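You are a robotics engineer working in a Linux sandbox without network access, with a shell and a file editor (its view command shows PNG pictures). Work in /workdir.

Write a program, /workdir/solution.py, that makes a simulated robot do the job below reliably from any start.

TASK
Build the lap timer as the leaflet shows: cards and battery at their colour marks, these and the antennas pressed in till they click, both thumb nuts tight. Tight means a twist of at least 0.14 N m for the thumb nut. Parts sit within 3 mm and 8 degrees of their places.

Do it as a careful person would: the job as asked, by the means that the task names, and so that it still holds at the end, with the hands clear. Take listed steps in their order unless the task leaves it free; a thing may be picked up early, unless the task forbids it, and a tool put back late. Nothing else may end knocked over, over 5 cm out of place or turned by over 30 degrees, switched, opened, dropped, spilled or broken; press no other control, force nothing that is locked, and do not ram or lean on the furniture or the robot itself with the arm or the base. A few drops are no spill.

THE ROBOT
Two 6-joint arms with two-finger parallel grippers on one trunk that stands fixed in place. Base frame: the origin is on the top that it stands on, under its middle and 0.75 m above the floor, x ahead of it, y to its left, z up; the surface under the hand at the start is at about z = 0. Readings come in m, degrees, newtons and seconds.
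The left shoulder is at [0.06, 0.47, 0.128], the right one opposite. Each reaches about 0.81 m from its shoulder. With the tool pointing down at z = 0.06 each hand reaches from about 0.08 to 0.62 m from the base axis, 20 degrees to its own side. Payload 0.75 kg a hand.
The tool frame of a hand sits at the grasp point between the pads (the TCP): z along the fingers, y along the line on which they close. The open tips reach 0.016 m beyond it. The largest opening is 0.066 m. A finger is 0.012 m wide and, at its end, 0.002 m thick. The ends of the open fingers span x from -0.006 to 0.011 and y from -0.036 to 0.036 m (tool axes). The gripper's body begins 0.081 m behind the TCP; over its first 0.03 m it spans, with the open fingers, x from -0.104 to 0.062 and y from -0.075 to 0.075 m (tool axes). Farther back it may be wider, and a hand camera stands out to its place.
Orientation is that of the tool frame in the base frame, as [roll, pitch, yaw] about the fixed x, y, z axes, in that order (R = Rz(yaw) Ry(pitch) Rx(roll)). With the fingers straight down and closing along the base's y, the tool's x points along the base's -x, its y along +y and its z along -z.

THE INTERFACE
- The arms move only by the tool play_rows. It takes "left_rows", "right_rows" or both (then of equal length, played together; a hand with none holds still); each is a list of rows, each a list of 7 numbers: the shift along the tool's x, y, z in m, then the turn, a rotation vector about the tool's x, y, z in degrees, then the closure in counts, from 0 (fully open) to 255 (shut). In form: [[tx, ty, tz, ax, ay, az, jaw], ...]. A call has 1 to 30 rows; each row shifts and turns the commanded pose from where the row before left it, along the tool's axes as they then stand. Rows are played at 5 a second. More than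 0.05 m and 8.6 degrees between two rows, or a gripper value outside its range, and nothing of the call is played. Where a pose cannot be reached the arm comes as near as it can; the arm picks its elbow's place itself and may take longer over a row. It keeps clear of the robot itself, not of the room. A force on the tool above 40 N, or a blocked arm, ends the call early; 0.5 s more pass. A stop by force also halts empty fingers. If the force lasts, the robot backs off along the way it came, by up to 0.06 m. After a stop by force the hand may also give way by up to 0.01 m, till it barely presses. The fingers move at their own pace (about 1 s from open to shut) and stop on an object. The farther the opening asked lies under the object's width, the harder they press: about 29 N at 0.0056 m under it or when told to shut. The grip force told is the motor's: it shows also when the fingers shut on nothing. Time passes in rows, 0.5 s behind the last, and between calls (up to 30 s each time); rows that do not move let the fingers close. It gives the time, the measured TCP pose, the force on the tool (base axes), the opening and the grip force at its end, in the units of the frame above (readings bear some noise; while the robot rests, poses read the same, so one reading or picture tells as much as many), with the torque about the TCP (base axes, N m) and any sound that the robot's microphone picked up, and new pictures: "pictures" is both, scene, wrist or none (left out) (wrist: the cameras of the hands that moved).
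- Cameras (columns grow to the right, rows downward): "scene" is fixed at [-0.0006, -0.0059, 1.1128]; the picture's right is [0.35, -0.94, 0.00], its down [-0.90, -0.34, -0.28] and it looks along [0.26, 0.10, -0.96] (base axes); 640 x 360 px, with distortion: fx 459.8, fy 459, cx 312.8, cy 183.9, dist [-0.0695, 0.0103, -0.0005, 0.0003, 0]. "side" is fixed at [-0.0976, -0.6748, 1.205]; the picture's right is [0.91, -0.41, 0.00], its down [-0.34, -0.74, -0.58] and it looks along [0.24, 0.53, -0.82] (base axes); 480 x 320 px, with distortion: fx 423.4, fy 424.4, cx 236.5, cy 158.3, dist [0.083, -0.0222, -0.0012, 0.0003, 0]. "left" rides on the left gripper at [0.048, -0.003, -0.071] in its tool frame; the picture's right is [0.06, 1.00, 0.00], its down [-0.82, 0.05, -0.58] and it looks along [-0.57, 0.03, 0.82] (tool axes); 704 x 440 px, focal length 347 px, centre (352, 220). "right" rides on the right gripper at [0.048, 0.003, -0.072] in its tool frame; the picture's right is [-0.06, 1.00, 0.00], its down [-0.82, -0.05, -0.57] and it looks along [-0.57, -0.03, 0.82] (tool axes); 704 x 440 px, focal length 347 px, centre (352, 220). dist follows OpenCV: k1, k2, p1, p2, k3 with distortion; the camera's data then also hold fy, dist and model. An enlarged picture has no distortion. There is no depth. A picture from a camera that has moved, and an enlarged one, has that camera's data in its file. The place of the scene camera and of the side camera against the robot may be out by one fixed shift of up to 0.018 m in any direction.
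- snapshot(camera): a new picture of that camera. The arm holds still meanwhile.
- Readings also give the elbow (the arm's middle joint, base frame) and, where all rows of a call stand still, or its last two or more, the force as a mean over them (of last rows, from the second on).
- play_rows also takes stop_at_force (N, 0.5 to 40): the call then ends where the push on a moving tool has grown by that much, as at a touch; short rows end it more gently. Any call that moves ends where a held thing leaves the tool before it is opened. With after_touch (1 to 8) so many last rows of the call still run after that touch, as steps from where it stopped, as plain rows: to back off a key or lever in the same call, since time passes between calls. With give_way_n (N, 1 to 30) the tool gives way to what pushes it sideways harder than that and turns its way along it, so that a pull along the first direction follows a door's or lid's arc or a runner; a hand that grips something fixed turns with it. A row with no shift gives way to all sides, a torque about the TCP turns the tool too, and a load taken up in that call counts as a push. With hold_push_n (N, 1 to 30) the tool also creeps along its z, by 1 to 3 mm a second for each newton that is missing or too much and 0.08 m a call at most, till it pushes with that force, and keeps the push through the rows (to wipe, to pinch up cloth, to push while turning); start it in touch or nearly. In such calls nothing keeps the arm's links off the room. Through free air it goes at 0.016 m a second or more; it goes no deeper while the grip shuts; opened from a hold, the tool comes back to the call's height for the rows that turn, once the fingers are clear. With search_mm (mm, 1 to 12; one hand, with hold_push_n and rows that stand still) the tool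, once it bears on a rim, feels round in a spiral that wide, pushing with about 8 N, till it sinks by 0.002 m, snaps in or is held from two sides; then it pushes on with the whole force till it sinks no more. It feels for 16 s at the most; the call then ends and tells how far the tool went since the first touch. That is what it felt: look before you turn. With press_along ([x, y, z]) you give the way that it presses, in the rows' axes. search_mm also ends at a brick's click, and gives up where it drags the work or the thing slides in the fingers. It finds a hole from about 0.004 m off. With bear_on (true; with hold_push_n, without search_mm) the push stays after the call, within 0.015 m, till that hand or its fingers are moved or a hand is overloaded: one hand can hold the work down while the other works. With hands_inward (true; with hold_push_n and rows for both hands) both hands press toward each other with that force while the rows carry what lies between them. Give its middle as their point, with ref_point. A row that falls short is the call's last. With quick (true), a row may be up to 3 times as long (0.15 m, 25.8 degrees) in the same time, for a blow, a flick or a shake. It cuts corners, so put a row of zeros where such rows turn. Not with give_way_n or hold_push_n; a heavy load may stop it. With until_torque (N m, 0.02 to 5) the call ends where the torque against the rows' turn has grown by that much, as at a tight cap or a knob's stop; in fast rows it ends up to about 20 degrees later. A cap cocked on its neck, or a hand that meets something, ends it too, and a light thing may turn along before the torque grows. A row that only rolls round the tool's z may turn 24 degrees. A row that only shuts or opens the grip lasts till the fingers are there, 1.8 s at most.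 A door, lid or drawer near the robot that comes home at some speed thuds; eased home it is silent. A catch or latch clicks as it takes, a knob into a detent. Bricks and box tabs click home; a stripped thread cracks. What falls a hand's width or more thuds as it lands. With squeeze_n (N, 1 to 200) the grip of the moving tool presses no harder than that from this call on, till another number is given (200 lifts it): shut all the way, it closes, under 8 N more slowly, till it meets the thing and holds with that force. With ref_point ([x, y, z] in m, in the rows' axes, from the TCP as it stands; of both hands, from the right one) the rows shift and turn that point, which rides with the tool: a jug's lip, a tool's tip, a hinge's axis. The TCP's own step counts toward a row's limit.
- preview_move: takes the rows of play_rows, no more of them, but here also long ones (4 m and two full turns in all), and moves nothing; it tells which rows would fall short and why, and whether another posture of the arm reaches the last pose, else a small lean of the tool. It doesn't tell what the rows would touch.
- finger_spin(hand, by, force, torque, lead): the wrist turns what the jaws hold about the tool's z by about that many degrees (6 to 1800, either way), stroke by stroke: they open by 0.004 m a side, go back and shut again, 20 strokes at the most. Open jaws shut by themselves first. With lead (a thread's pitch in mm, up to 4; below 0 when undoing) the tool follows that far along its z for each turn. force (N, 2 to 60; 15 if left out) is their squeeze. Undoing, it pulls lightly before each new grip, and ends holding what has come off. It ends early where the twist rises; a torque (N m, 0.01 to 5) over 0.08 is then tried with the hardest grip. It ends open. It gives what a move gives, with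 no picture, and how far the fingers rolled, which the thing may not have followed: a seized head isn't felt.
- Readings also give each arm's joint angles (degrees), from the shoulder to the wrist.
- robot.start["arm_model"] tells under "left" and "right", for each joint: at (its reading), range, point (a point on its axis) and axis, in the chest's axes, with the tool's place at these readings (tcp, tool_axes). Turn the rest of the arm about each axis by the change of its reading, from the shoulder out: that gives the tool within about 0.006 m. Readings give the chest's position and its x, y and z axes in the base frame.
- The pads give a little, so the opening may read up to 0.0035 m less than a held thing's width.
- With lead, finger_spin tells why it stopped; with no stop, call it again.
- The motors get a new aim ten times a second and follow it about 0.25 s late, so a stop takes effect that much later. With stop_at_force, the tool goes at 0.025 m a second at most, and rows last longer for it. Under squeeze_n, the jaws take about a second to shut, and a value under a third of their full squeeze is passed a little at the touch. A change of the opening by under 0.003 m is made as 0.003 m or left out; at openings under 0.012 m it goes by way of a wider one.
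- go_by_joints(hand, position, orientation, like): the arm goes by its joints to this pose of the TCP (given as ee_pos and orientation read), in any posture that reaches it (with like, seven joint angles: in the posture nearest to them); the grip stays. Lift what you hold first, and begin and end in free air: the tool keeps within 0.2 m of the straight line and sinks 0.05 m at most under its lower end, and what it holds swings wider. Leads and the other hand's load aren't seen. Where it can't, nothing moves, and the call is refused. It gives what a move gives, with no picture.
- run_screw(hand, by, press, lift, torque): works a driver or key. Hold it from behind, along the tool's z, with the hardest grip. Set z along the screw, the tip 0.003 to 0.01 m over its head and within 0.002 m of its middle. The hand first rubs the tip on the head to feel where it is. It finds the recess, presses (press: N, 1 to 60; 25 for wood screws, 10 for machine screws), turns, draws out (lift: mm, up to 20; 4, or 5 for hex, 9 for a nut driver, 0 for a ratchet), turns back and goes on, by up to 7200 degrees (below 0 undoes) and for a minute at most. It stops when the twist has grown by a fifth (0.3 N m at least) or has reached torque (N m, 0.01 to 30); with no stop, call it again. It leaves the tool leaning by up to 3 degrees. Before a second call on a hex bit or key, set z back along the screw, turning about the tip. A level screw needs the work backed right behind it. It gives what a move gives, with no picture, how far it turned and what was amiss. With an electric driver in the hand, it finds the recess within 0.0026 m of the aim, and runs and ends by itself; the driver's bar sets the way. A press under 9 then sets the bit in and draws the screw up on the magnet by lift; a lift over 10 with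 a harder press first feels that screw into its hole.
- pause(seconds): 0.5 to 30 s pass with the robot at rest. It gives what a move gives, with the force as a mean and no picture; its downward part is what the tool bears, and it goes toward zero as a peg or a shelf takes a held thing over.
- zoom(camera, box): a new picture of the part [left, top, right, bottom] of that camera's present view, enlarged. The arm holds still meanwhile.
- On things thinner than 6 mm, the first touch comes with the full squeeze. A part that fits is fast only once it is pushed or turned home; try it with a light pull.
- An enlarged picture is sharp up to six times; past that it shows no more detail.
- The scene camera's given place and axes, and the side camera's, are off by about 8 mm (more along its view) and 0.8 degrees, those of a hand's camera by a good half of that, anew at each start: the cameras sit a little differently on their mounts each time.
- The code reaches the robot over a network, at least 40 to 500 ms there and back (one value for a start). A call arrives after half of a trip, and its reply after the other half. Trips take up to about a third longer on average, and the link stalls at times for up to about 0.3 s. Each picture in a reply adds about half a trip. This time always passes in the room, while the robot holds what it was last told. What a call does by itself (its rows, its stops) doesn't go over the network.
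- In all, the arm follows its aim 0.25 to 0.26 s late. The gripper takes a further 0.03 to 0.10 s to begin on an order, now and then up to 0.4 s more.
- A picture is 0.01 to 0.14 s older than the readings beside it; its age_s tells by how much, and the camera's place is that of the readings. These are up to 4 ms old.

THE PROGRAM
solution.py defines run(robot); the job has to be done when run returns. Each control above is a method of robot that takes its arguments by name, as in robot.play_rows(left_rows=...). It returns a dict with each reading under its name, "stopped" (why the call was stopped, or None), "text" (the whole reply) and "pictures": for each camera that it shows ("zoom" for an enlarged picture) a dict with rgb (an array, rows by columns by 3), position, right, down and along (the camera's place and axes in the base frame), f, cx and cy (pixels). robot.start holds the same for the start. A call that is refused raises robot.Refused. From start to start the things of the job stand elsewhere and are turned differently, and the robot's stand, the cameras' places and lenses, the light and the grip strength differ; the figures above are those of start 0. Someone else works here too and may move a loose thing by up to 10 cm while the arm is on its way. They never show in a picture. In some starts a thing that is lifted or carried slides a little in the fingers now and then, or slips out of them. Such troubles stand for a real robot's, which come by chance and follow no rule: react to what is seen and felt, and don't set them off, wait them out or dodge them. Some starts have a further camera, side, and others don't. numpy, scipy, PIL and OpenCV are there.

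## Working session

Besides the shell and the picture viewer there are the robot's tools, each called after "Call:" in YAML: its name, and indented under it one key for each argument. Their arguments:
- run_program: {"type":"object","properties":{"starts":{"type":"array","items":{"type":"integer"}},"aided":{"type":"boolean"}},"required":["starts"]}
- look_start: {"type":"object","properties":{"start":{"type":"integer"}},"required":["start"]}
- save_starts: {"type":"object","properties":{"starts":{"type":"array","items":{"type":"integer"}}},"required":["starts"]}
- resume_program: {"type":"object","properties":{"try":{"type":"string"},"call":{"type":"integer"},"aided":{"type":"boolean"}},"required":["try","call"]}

Start 0 reads:
time: 0.0
left_ee_pos: [0.3224, 0.1465, 0.2707]
left_orientation: [179.0, -0.8, 179.8]
left_contact_force: [-0.6, -0.5, -0.1]
left_torque: [0.0, -0.01, 0.0]
left_gripper_width: 0.0661
left_grip_force: 0.0
left_joint angles: [50.9, 13.5, 0.0, 64.1, 0.0, 103.7, 50.7]
left_elbow: [0.141, 0.3711, 0.406]
right_ee_pos: [0.3171, -0.1541, 0.2117]
right_orientation: [-179.2, -0.7, -179.7]
right_contact_force: [-0.4, 0.1, 0.3]
right_torque: [-0.05, 0.0, -0.03]
right_gripper_width: 0.0661
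right_grip_force: 0.1
right_joint angles: [50.8, 10.1, 0.0, 80.2, 0.1, 90.8, 50.4]
right_elbow: [0.13, -0.384, 0.4129]
chest position: [0.0, -0.0, 0.1281]
chest axes: [[1.0, -0.0004, 0.0], [0.0004, 1.0, 0.0], [0.0, 0.0, 1.0]]
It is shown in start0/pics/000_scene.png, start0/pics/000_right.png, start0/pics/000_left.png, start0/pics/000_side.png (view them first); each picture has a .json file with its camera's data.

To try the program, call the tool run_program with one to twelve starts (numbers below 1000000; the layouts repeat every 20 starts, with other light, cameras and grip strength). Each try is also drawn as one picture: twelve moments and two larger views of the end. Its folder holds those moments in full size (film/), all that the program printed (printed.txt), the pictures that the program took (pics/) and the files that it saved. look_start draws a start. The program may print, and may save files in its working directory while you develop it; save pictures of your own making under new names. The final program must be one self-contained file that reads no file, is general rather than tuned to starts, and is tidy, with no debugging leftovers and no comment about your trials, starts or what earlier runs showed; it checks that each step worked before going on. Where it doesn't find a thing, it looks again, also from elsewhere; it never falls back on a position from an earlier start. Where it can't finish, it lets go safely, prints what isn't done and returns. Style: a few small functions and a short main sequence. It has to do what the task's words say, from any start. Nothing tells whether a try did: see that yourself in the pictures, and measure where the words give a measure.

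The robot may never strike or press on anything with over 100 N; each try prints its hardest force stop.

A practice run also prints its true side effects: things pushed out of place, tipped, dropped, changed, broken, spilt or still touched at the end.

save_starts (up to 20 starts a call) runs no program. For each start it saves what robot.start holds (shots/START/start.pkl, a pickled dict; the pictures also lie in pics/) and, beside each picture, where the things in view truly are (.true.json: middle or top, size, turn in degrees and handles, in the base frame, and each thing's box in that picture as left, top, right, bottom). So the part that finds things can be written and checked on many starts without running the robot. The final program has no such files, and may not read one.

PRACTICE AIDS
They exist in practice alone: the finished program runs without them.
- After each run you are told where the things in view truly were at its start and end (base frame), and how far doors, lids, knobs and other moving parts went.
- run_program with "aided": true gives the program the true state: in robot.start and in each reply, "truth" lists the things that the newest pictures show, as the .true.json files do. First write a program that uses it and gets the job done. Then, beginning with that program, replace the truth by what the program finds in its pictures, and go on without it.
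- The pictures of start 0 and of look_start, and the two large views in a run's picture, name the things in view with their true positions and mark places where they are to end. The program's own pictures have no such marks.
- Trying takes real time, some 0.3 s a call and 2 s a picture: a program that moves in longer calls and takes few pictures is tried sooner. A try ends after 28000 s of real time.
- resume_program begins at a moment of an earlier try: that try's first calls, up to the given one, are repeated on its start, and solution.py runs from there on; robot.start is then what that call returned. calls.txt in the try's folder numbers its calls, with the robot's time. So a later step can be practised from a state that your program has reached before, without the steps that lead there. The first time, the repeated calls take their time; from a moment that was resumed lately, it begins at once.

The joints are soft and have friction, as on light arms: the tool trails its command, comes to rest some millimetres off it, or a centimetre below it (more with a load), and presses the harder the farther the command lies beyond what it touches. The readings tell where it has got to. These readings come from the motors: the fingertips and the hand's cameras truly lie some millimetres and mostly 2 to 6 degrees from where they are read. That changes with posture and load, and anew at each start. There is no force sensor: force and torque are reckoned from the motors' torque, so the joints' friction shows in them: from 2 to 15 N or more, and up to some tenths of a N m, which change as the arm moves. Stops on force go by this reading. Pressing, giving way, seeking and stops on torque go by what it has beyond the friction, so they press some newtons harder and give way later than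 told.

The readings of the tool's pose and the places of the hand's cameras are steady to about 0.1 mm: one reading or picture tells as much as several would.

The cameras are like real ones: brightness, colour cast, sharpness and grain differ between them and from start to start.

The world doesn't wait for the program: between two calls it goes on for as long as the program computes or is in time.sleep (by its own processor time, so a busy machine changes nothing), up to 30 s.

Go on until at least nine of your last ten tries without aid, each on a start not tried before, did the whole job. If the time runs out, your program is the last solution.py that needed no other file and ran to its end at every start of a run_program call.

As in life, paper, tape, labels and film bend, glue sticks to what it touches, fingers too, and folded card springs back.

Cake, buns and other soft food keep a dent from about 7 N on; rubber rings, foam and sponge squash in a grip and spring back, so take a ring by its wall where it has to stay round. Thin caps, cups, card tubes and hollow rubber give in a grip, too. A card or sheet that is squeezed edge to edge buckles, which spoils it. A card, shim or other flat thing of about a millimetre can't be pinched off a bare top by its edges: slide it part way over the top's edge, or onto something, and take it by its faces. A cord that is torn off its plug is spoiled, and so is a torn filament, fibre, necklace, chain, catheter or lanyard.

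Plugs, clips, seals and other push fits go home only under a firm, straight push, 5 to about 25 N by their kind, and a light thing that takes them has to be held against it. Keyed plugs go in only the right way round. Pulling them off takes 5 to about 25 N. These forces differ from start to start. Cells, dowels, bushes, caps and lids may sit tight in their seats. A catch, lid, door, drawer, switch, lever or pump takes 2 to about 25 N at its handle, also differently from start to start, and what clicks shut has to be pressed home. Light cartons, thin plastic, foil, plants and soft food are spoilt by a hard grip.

```bash
cd /workdir; ls -laR . | head -60; nproc; free -g; python3 -V
```

```text
.:
total 16
drwxr-xr-x  4 agent agent 4096 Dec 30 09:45 .
drwxr-xr-x 22 root  root  4096 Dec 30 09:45 ..
drwxr-xr-x  2 agent agent 4096 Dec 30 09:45 pics
drwxr-xr-x  3 agent agent 4096 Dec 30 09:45 start0

./pics:
total 8
drwxr-xr-x 2 agent agent 4096 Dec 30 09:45 .
drwxr-xr-x 4 agent agent 4096 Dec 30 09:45 ..

./start0:
total 12
drwxr-xr-x 3 agent agent 4096 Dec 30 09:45 .
drwxr-xr-x 4 agent agent 4096 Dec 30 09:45 ..
drwxr-xr-x 2 agent agent 4096 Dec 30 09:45 pics

./start0/pics:
total 1560
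drwxr-xr-x 2 agent agent   4096 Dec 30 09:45 .
drwxr-xr-x 3 agent agent   4096 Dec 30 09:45 ..
-rw-r--r-- 1 agent agent    196 Jan  1  1970 000_left.json
-rw-r--r-- 1 agent agent 481982 Jan  1  1970 000_left.png
-rw-r--r-- 1 agent agent    200 Jan  1  1970 000_right.json
-rw-r--r-- 1 agent agent 471539 Jan  1  1970 000_right.png
-rw-r--r-- 1 agent agent    279 Jan  1  1970 000_scene.json
-rw-r--r-- 1 agent agent 347851 Jan  1  1970 000_scene.png
-rw-r--r-- 1 agent agent    276 Jan  1  1970 000_side.json
-rw-r--r-- 1 agent agent 263069 Jan  1  1970 000_side.png
2
               total        used        free      shared  buff/cache   available
Mem:               3           0           3           0           0           3
Swap:              0           0           0
Python 3.13.15
```

View /workdir/start0/pics/000_scene.png

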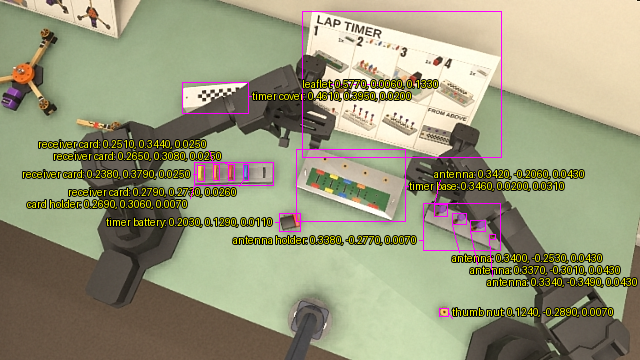

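View /workdir/start0/pics/000_right.png

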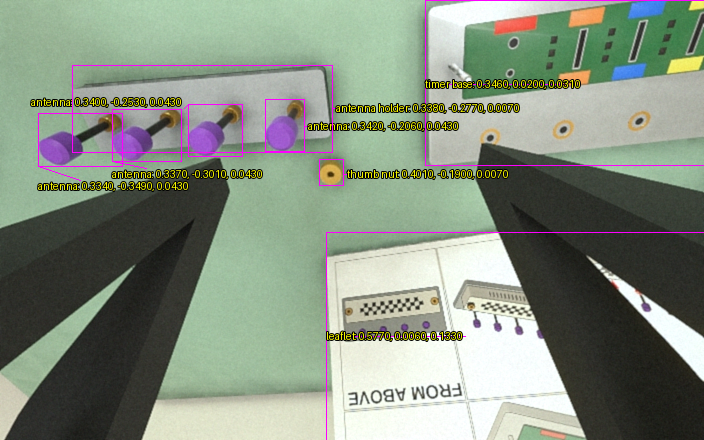

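View /workdir/start0/pics/000_left.png

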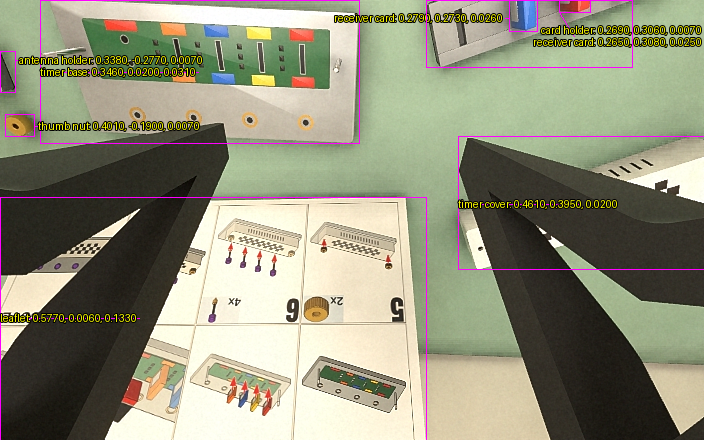

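View /workdir/start0/pics/000_side.png

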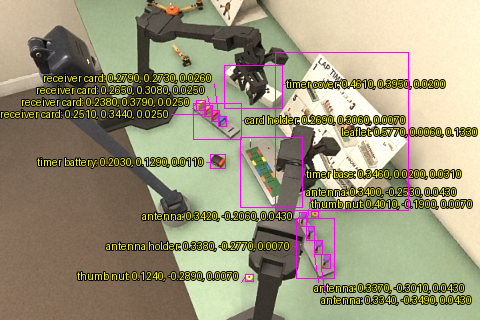

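Call:
save_starts:
  starts: [0,1,2,3,4,5,6,7,8,9,10,11,12,13,14,15,16,17,18,19]

```text
shots/0: start.pkl, pics/000_scene.true.json, pics/000_right.true.json, pics/000_left.true.json, pics/000_side.true.json
shots/1: start.pkl, pics/000_scene.true.json, pics/000_right.true.json, pics/000_left.true.json, pics/000_side.true.json
shots/2: start.pkl, pics/000_scene.true.json, pics/000_right.true.json, pics/000_left.true.json, pics/000_side.true.json
shots/3: start.pkl, pics/000_scene.true.json, pics/000_right.true.json, pics/000_left.true.json, pics/000_side.true.json
shots/4: start.pkl, pics/000_scene.true.json, pics/000_right.true.json, pics/000_left.true.json, pics/000_side.true.json
shots/5: start.pkl, pics/000_scene.true.json, pics/000_right.true.json, pics/000_left.true.json, pics/000_side.true.json
shots/6: start.pkl, pics/000_scene.true.json, pics/000_right.true.json, pics/000_left.true.json, pics/000_side.true.json
shots/7: start.pkl, pics/000_scene.true.json, pics/000_right.true.json, pics/000_left.true.json, pics/000_side.true.json
shots/8: start.pkl, pics/000_scene.true.json, pics/000_right.true.json, pics/000_left.true.json, pics/000_side.true.json
shots/9: start.pkl, pics/000_scene.true.json, pics/000_right.true.json, pics/000_left.true.json, pics/000_side.true.json
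shots/10: start.pkl, pics/000_scene.true.json, pics/000_right.true.json, pics/000_left.true.json, pics/000_side.true.json
shots/11: start.pkl, pics/000_scene.true.json, pics/000_right.true.json, pics/000_left.true.json, pics/000_side.true.json
shots/12: start.pkl, pics/000_scene.true.json, pics/000_right.true.json, pics/000_left.true.json, pics/000_side.true.json
shots/13: start.pkl, pics/000_scene.true.json, pics/000_right.true.json, pics/000_left.true.json, pics/000_side.true.json
shots/14: start.pkl, pics/000_scene.true.json, pics/000_right.true.json, pics/000_left.true.json, pics/000_side.true.json
shots/15: start.pkl, pics/000_scene.true.json, pics/000_right.true.json, pics/000_left.true.json, pics/000_side.true.json
shots/16: start.pkl, pics/000_scene.true.json, pics/000_right.true.json, pics/000_left.true.json, pics/000_side.true.json
shots/17: start.pkl, pics/000_scene.true.json, pics/000_right.true.json, pics/000_left.true.json, pics/000_side.true.json
shots/18: start.pkl, pics/000_scene.true.json, pics/000_right.true.json, pics/000_left.true.json, pics/000_side.true.json
shots/19: start.pkl, pics/000_scene.true.json, pics/000_right.true.json, pics/000_left.true.json, pics/000_side.true.json
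```

```bash
cd /workdir; cat start0/pics/*.json; pip list 2>/dev/null
```

```text
{"position": [0.2753, 0.1421, 0.3425], "right": [-0.055, 0.9983, 0.0171], "down": [0.825, 0.0357, 0.5639], "along": [0.5623, 0.0451, -0.8256], "f": 346.7, "cx": 352.0, "cy": 220.0, "age_s": 0.044}{"position": [0.2698, -0.1496, 0.2834], "right": [0.054, 0.9985, -0.0142], "down": [0.8245, -0.0366, 0.5645], "along": [0.5631, -0.0422, -0.8252], "f": 346.7, "cx": 352.0, "cy": 220.0, "age_s": 0.044}{"position": [-0.0006, -0.0059, 1.1128], "right": [0.3525, -0.9358, 0.0], "down": [-0.8979, -0.3382, -0.2818], "along": [0.2637, 0.0994, -0.9595], "f": 459.8, "cx": 312.8, "cy": 183.9, "fy": 459.0, "dist": [-0.0695, 0.0103, -0.0005, 0.0003, 0], "model": "radial", "age_s": 0.048}{"position": [-0.0976, -0.6748, 1.205], "right": [0.911, -0.4124, 0.0], "down": [-0.3366, -0.7435, -0.5778], "along": [0.2383, 0.5264, -0.8161], "f": 423.4, "cx": 236.5, "cy": 158.3, "fy": 424.4, "dist": [0.083, -0.0222, -0.0012, 0.0003, 0], "model": "radial", "age_s": 0.022}
```

```bash
cd /workdir; ls -R shots/0; cat shots/0/pics/000_scene.true.json; echo; python3 -c "
import pickle, numpy, scipy, cv2, PIL
print(numpy.__version__, scipy.__version__, cv2.__version__, PIL.__version__)
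s=pickle.load(open('shots/0/start.pkl','rb'))
for k,v in s.items():
    if k=='pictures':
        for c,p in v.items(): print(c,{a:(b if a!='rgb' else b.shape) for a,b in p.items()})
    else: print(k, repr(v))
"; which gcc g++ clang; python3 -c "import matplotlib" ; python3 -c "import torch"; python3 -c "import sklearn"
```

```text
shots/0:
pics
start.pkl

shots/0/pics:
000_left.json
000_left.png
000_left.true.json
000_right.json
000_right.png
000_right.true.json
000_scene.json
000_scene.png
000_scene.true.json
000_side.json
000_side.png
000_side.true.json
{"time_s": 0.0, "things": [{"name": "timer base", "centre": [0.346, 0.02, 0.031], "size": [0.256, 0.112, 0.062], "yaw": -90.0, "tilt": 0, "foot_top_z": [0.0, 0.063], "box": [296, 149, 405, 221]}, {"name": "timer cover", "centre": [0.461, 0.395, 0.02], "size": [0.244, 0.058, 0.039], "yaw": 115.0, "tilt": 0, "foot_top_z": [0.0, 0.039], "box": [182, 82, 248, 113]}, {"name": "receiver card", "centre": [0.265, 0.308, 0.025], "size": [0.034, 0.009, 0.037], "yaw": -159.0, "tilt": 0, "foot_top_z": [0.007, 0.044], "box": [228, 164, 234, 180]}, {"name": "receiver card", "centre": [0.238, 0.379, 0.025], "size": [0.034, 0.009, 0.037], "yaw": -159.0, "tilt": 1, "foot_top_z": [0.007, 0.044], "box": [197, 165, 204, 181]}, {"name": "receiver card", "centre": [0.279, 0.273, 0.026], "size": [0.034, 0.009, 0.037], "yaw": -159.0, "tilt": 0, "foot_top_z": [0.007, 0.044], "box": [243, 164, 248, 180]}, {"name": "receiver card", "centre": [0.251, 0.344, 0.025], "size": [0.034, 0.009, 0.037], "yaw": -159.0, "tilt": 1, "foot_top_z": [0.007, 0.044], "box": [213, 164, 219, 180]}, {"name": "timer battery", "centre": [0.203, 0.129, 0.011], "size": [0.044, 0.022, 0.037], "yaw": -56.0, "tilt": 90, "foot_top_z": [0.0, 0.022], "box": [279, 213, 300,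 231]}, {"name": "thumb nut", "centre": [0.401, -0.19, 0.007], "size": [0.02, 0.02, 0.013], "yaw": 154.0, "tilt": 0, "foot_top_z": [0.0, 0.013]}, {"name": "thumb nut", "centre": [0.124, -0.289, 0.007], "size": [0.02, 0.02, 0.013], "yaw": 78.0, "tilt": 0, "foot_top_z": [0.0, 0.013], "box": [439, 308, 448, 316]}, {"name": "antenna", "centre": [0.342, -0.206, 0.043], "size": [0.018, 0.018, 0.074], "yaw": 177.0, "tilt": 0, "foot_top_z": [0.006, 0.08], "box": [434, 204, 447, 216]}, {"name": "antenna", "centre": [0.34, -0.253, 0.043], "size": [0.018, 0.018, 0.074], "yaw": 177.0, "tilt": 0, "foot_top_z": [0.006, 0.08], "box": [452, 213, 466, 224]}, {"name": "antenna", "centre": [0.337, -0.301, 0.043], "size": [0.018, 0.018, 0.074], "yaw": 177.0, "tilt": 0, "foot_top_z": [0.006, 0.08], "box": [470, 220, 485, 231]}, {"name": "antenna", "centre": [0.334, -0.349, 0.043], "size": [0.018, 0.018, 0.074], "yaw": 177.0, "tilt": 0, "foot_top_z": [0.006, 0.08], "box": [489, 234, 495, 239]}, {"name": "antenna holder", "centre": [0.338, -0.277, 0.007], "size": [0.19, 0.05, 0.014], "yaw": -93.0, "tilt": 0, "foot_top_z": [0.0, 0.014], "box": [423, 203, 500, 250]}, {"name": "card holder", "centre": [0.269, 0.306, 0.007], "size": [0.2, 0.05, 0.014], "yaw": -69.0, "tilt": 0, "foot_top_z": [0.0, 0.014], "box": [194, 162, 273, 185]}, {"name": "leaflet", "centre": [0.577, 0.006, 0.133], "size": [0.42, 0.193, 0.265], "yaw": -86.0, "tilt": 0, "foot_top_z": [0.0, 0.265], "box": [302, 11, 501, 157]}]}
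2.3.5 1.16.1 4.12.0 12.3.0
stopped None
text 'time: 0.0\nleft_ee_pos: [0.3224, 0.1465, 0.2707]\nleft_orientation: [179.0, -0.8, 179.8]\nleft_contact_force: [-0.6, -0.5, -0.1]\nleft_torque: [0.0, -0.01, 0.0]\nleft_gripper_width: 0.0661\nleft_grip_force: 0.0\nleft_joint angles: [50.9, 13.5, 0.0, 64.1, 0.0, 103.7, 50.7]\nleft_elbow: [0.141, 0.3711, 0.406]\nright_ee_pos: [0.3171, -0.1541, 0.2117]\nright_orientation: [-179.2, -0.7, -179.7]\nright_contact_force: [-0.4, 0.1, 0.3]\nright_torque: [-0.05, 0.0, -0.03]\nright_gripper_width: 0.0661\nright_grip_force: 0.1\nright_joint angles: [50.8, 10.1, 0.0, 80.2, 0.1, 90.8, 50.4]\nright_elbow: [0.13, -0.384, 0.4129]\nchest position: [0.0, -0.0, 0.1281]\nchest axes: [[1.0, -0.0004, 0.0], [0.0004, 1.0, 0.0], [0.0, 0.0, 1.0]]'
time 0.0
left_ee_pos [0.3224, 0.1465, 0.2707]
left_orientation [179.0, -0.8, 179.8]
left_contact_force [-0.6, -0.5, -0.1]
left_torque [0.0, -0.01, 0.0]
left_gripper_width 0.0661
left_grip_force 0.0
left_joint angles [50.9, 13.5, 0.0, 64.1, 0.0, 103.7, 50.7]
left_elbow [0.141, 0.3711, 0.406]
right_ee_pos [0.3171, -0.1541, 0.2117]
right_orientation [-179.2, -0.7, -179.7]
right_contact_force [-0.4, 0.1, 0.3]
right_torque [-0.05, 0.0, -0.03]
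right_gripper_width 0.0661
right_grip_force 0.1
right_joint angles [50.8, 10.1, 0.0, 80.2, 0.1, 90.8, 50.4]
right_elbow [0.13, -0.384, 0.4129]
chest position [0.0, -0.0, 0.1281]
chest axes [[1.0, -0.0004, 0.0], [0.0004, 1.0, 0.0], [0.0, 0.0, 1.0]]
scene {'position': array([-6.0000e-04, -5.9000e-03,  1.1128e+00]), 'right': array([ 0.3525, -0.9358,  0.    ]), 'down': array([-0.8979, -0.3382, -0.2818]), 'along': array([ 0.2637,  0.0994, -0.9595]), 'f': 459.8, 'cx': 312.8, 'cy': 183.9, 'fy': 459.0, 'dist': array([-0.0695,  0.0103, -0.0005,  0.0003,  0.    ]), 'model': 'radial', 'age_s': 0.048, 'rgb': (360, 640, 3)}
right {'position': array([ 0.2698, -0.1496,  0.2834]), 'right': array([ 0.054 ,  0.9985, -0.0142]), 'down': array([ 0.8245, -0.0366,  0.5645]), 'along': array([ 0.5631, -0.0422, -0.8252]), 'f': 346.7, 'cx': 352.0, 'cy': 220.0, 'age_s': 0.044, 'rgb': (440, 704, 3)}
left {'position': array([0.2753, 0.1421, 0.3425]), 'right': array([-0.055 ,  0.9983,  0.0171]), 'down': array([0.825 , 0.0357, 0.5639]), 'along': array([ 0.5623,  0.0451, -0.8256]), 'f': 346.7, 'cx': 352.0, 'cy': 220.0, 'age_s': 0.044, 'rgb': (440, 704, 3)}
side {'position': array([-0.0976, -0.6748,  1.205 ]), 'right': array([ 0.911 , -0.4124,  0.    ]), 'down': array([-0.3366, -0.7435, -0.5778]), 'along': array([ 0.2383,  0.5264, -0.8161]), 'f': 423.4, 'cx': 236.5, 'cy': 158.3, 'fy': 424.4, 'dist': array([ 0.083 , -0.0222, -0.0012,  0.0003,  0.    ]), 'model': 'radial', 'age_s': 0.022, 'rgb': (320, 480, 3)}
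arm_model {'left': {'at': [50.94, 13.46, 0.01, 64.12, 0.04, 103.69, 50.68], 'range': [[-175.0, 175.0], [-104.0, 70.0], [0.0, 0.0], [2.0, 178.0], [-175.0, 175.0], [-105.0, 126.0], [-175.0, 175.0]], 'point': [[0.06, 0.47, -0.048], [0.06, 0.47, 0.0], [0.06, 0.47, 0.0], [0.1405, 0.3708, 0.2779], [0.2636, 0.2192, 0.321], [0.3251, 0.1433, 0.3425], [0.3236, 0.1451, 0.2378]], 'axis': [[0.0, 0.0, -1.0], [0.7765, 0.6301, 0.0], [0.0, 0.0, 0.0], [0.7765, 0.6301, 0.0], [-0.6154, 0.7583, -0.2151], [0.7766, 0.63, -0.0007], [0.0144, -0.0167, 0.9998]], 'slides': [False, False, False, False, False, False, False], 'tcp': [0.3223, 0.1467, 0.1428], 'tool_axes': [[-0.9999, 0.0038, 0.0137], [0.004, 0.9999, 0.0166], [-0.0136, 0.0167, -0.9998]]}, 'right': {'at': [50.81, 10.06, 0.0, 80.24, 0.11, 90.78, 50.4], 'range': [[-175.0, 175.0], [-104.0, 70.0], [0.0, 0.0], [2.0, 178.0], [-175.0, 175.0], [-105.0, 126.0], [-175.0, 175.0]], 'point': [[0.06, -0.47, -0.048], [0.06, -0.47, 0.0], [0.06, -0.47, 0.0], [0.1302, -0.3839, 0.285], [0.2565, -0.2289, 0.284], [0.3197, -0.1514, 0.2834], [0.3183, -0.1528, 0.1787]], 'axis': [[0.0, 0.0, 1.0], [-0.7751, 0.6319, 0.0], [0.0, 0.0, 0.0], [-0.7751, 0.6319, 0.0], [0.6318, 0.7751, -0.0052], [-0.7751, 0.6319, 0.0019], [-0.0134, -0.0133, -0.9998]], 'slides': [False, False, False, False, False, False, False], 'tcp': [0.3171, -0.1541, 0.0837], 'tool_axes': [[-0.9999, -0.0064, 0.0127], [-0.0065, 0.9999, -0.0133], [-0.0126, -0.0133, -0.9998]]}}which: no gcc in (/usr/local/sbin:/usr/local/bin:/usr/sbin:/usr/bin:/sbin:/bin)
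which: no g++ in (/usr/local/sbin:/usr/local/bin:/usr/sbin:/usr/bin:/sbin:/bin)
which: no clang in (/usr/local/sbin:/usr/local/bin:/usr/sbin:/usr/bin:/sbin:/bin)
Traceback (most recent call last):
  File "<string>", line 1, in <module>
    import matplotlib
ModuleNotFoundError: No module named 'matplotlib'
Traceback (most recent call last):
  File "<string>", line 1, in <module>
    import torch
ModuleNotFoundError: No module named 'torch'
Traceback (most recent call last):
  File "<string>", line 1, in <module>
    import sklearn
ModuleNotFoundError: No module named 'sklearn'
```

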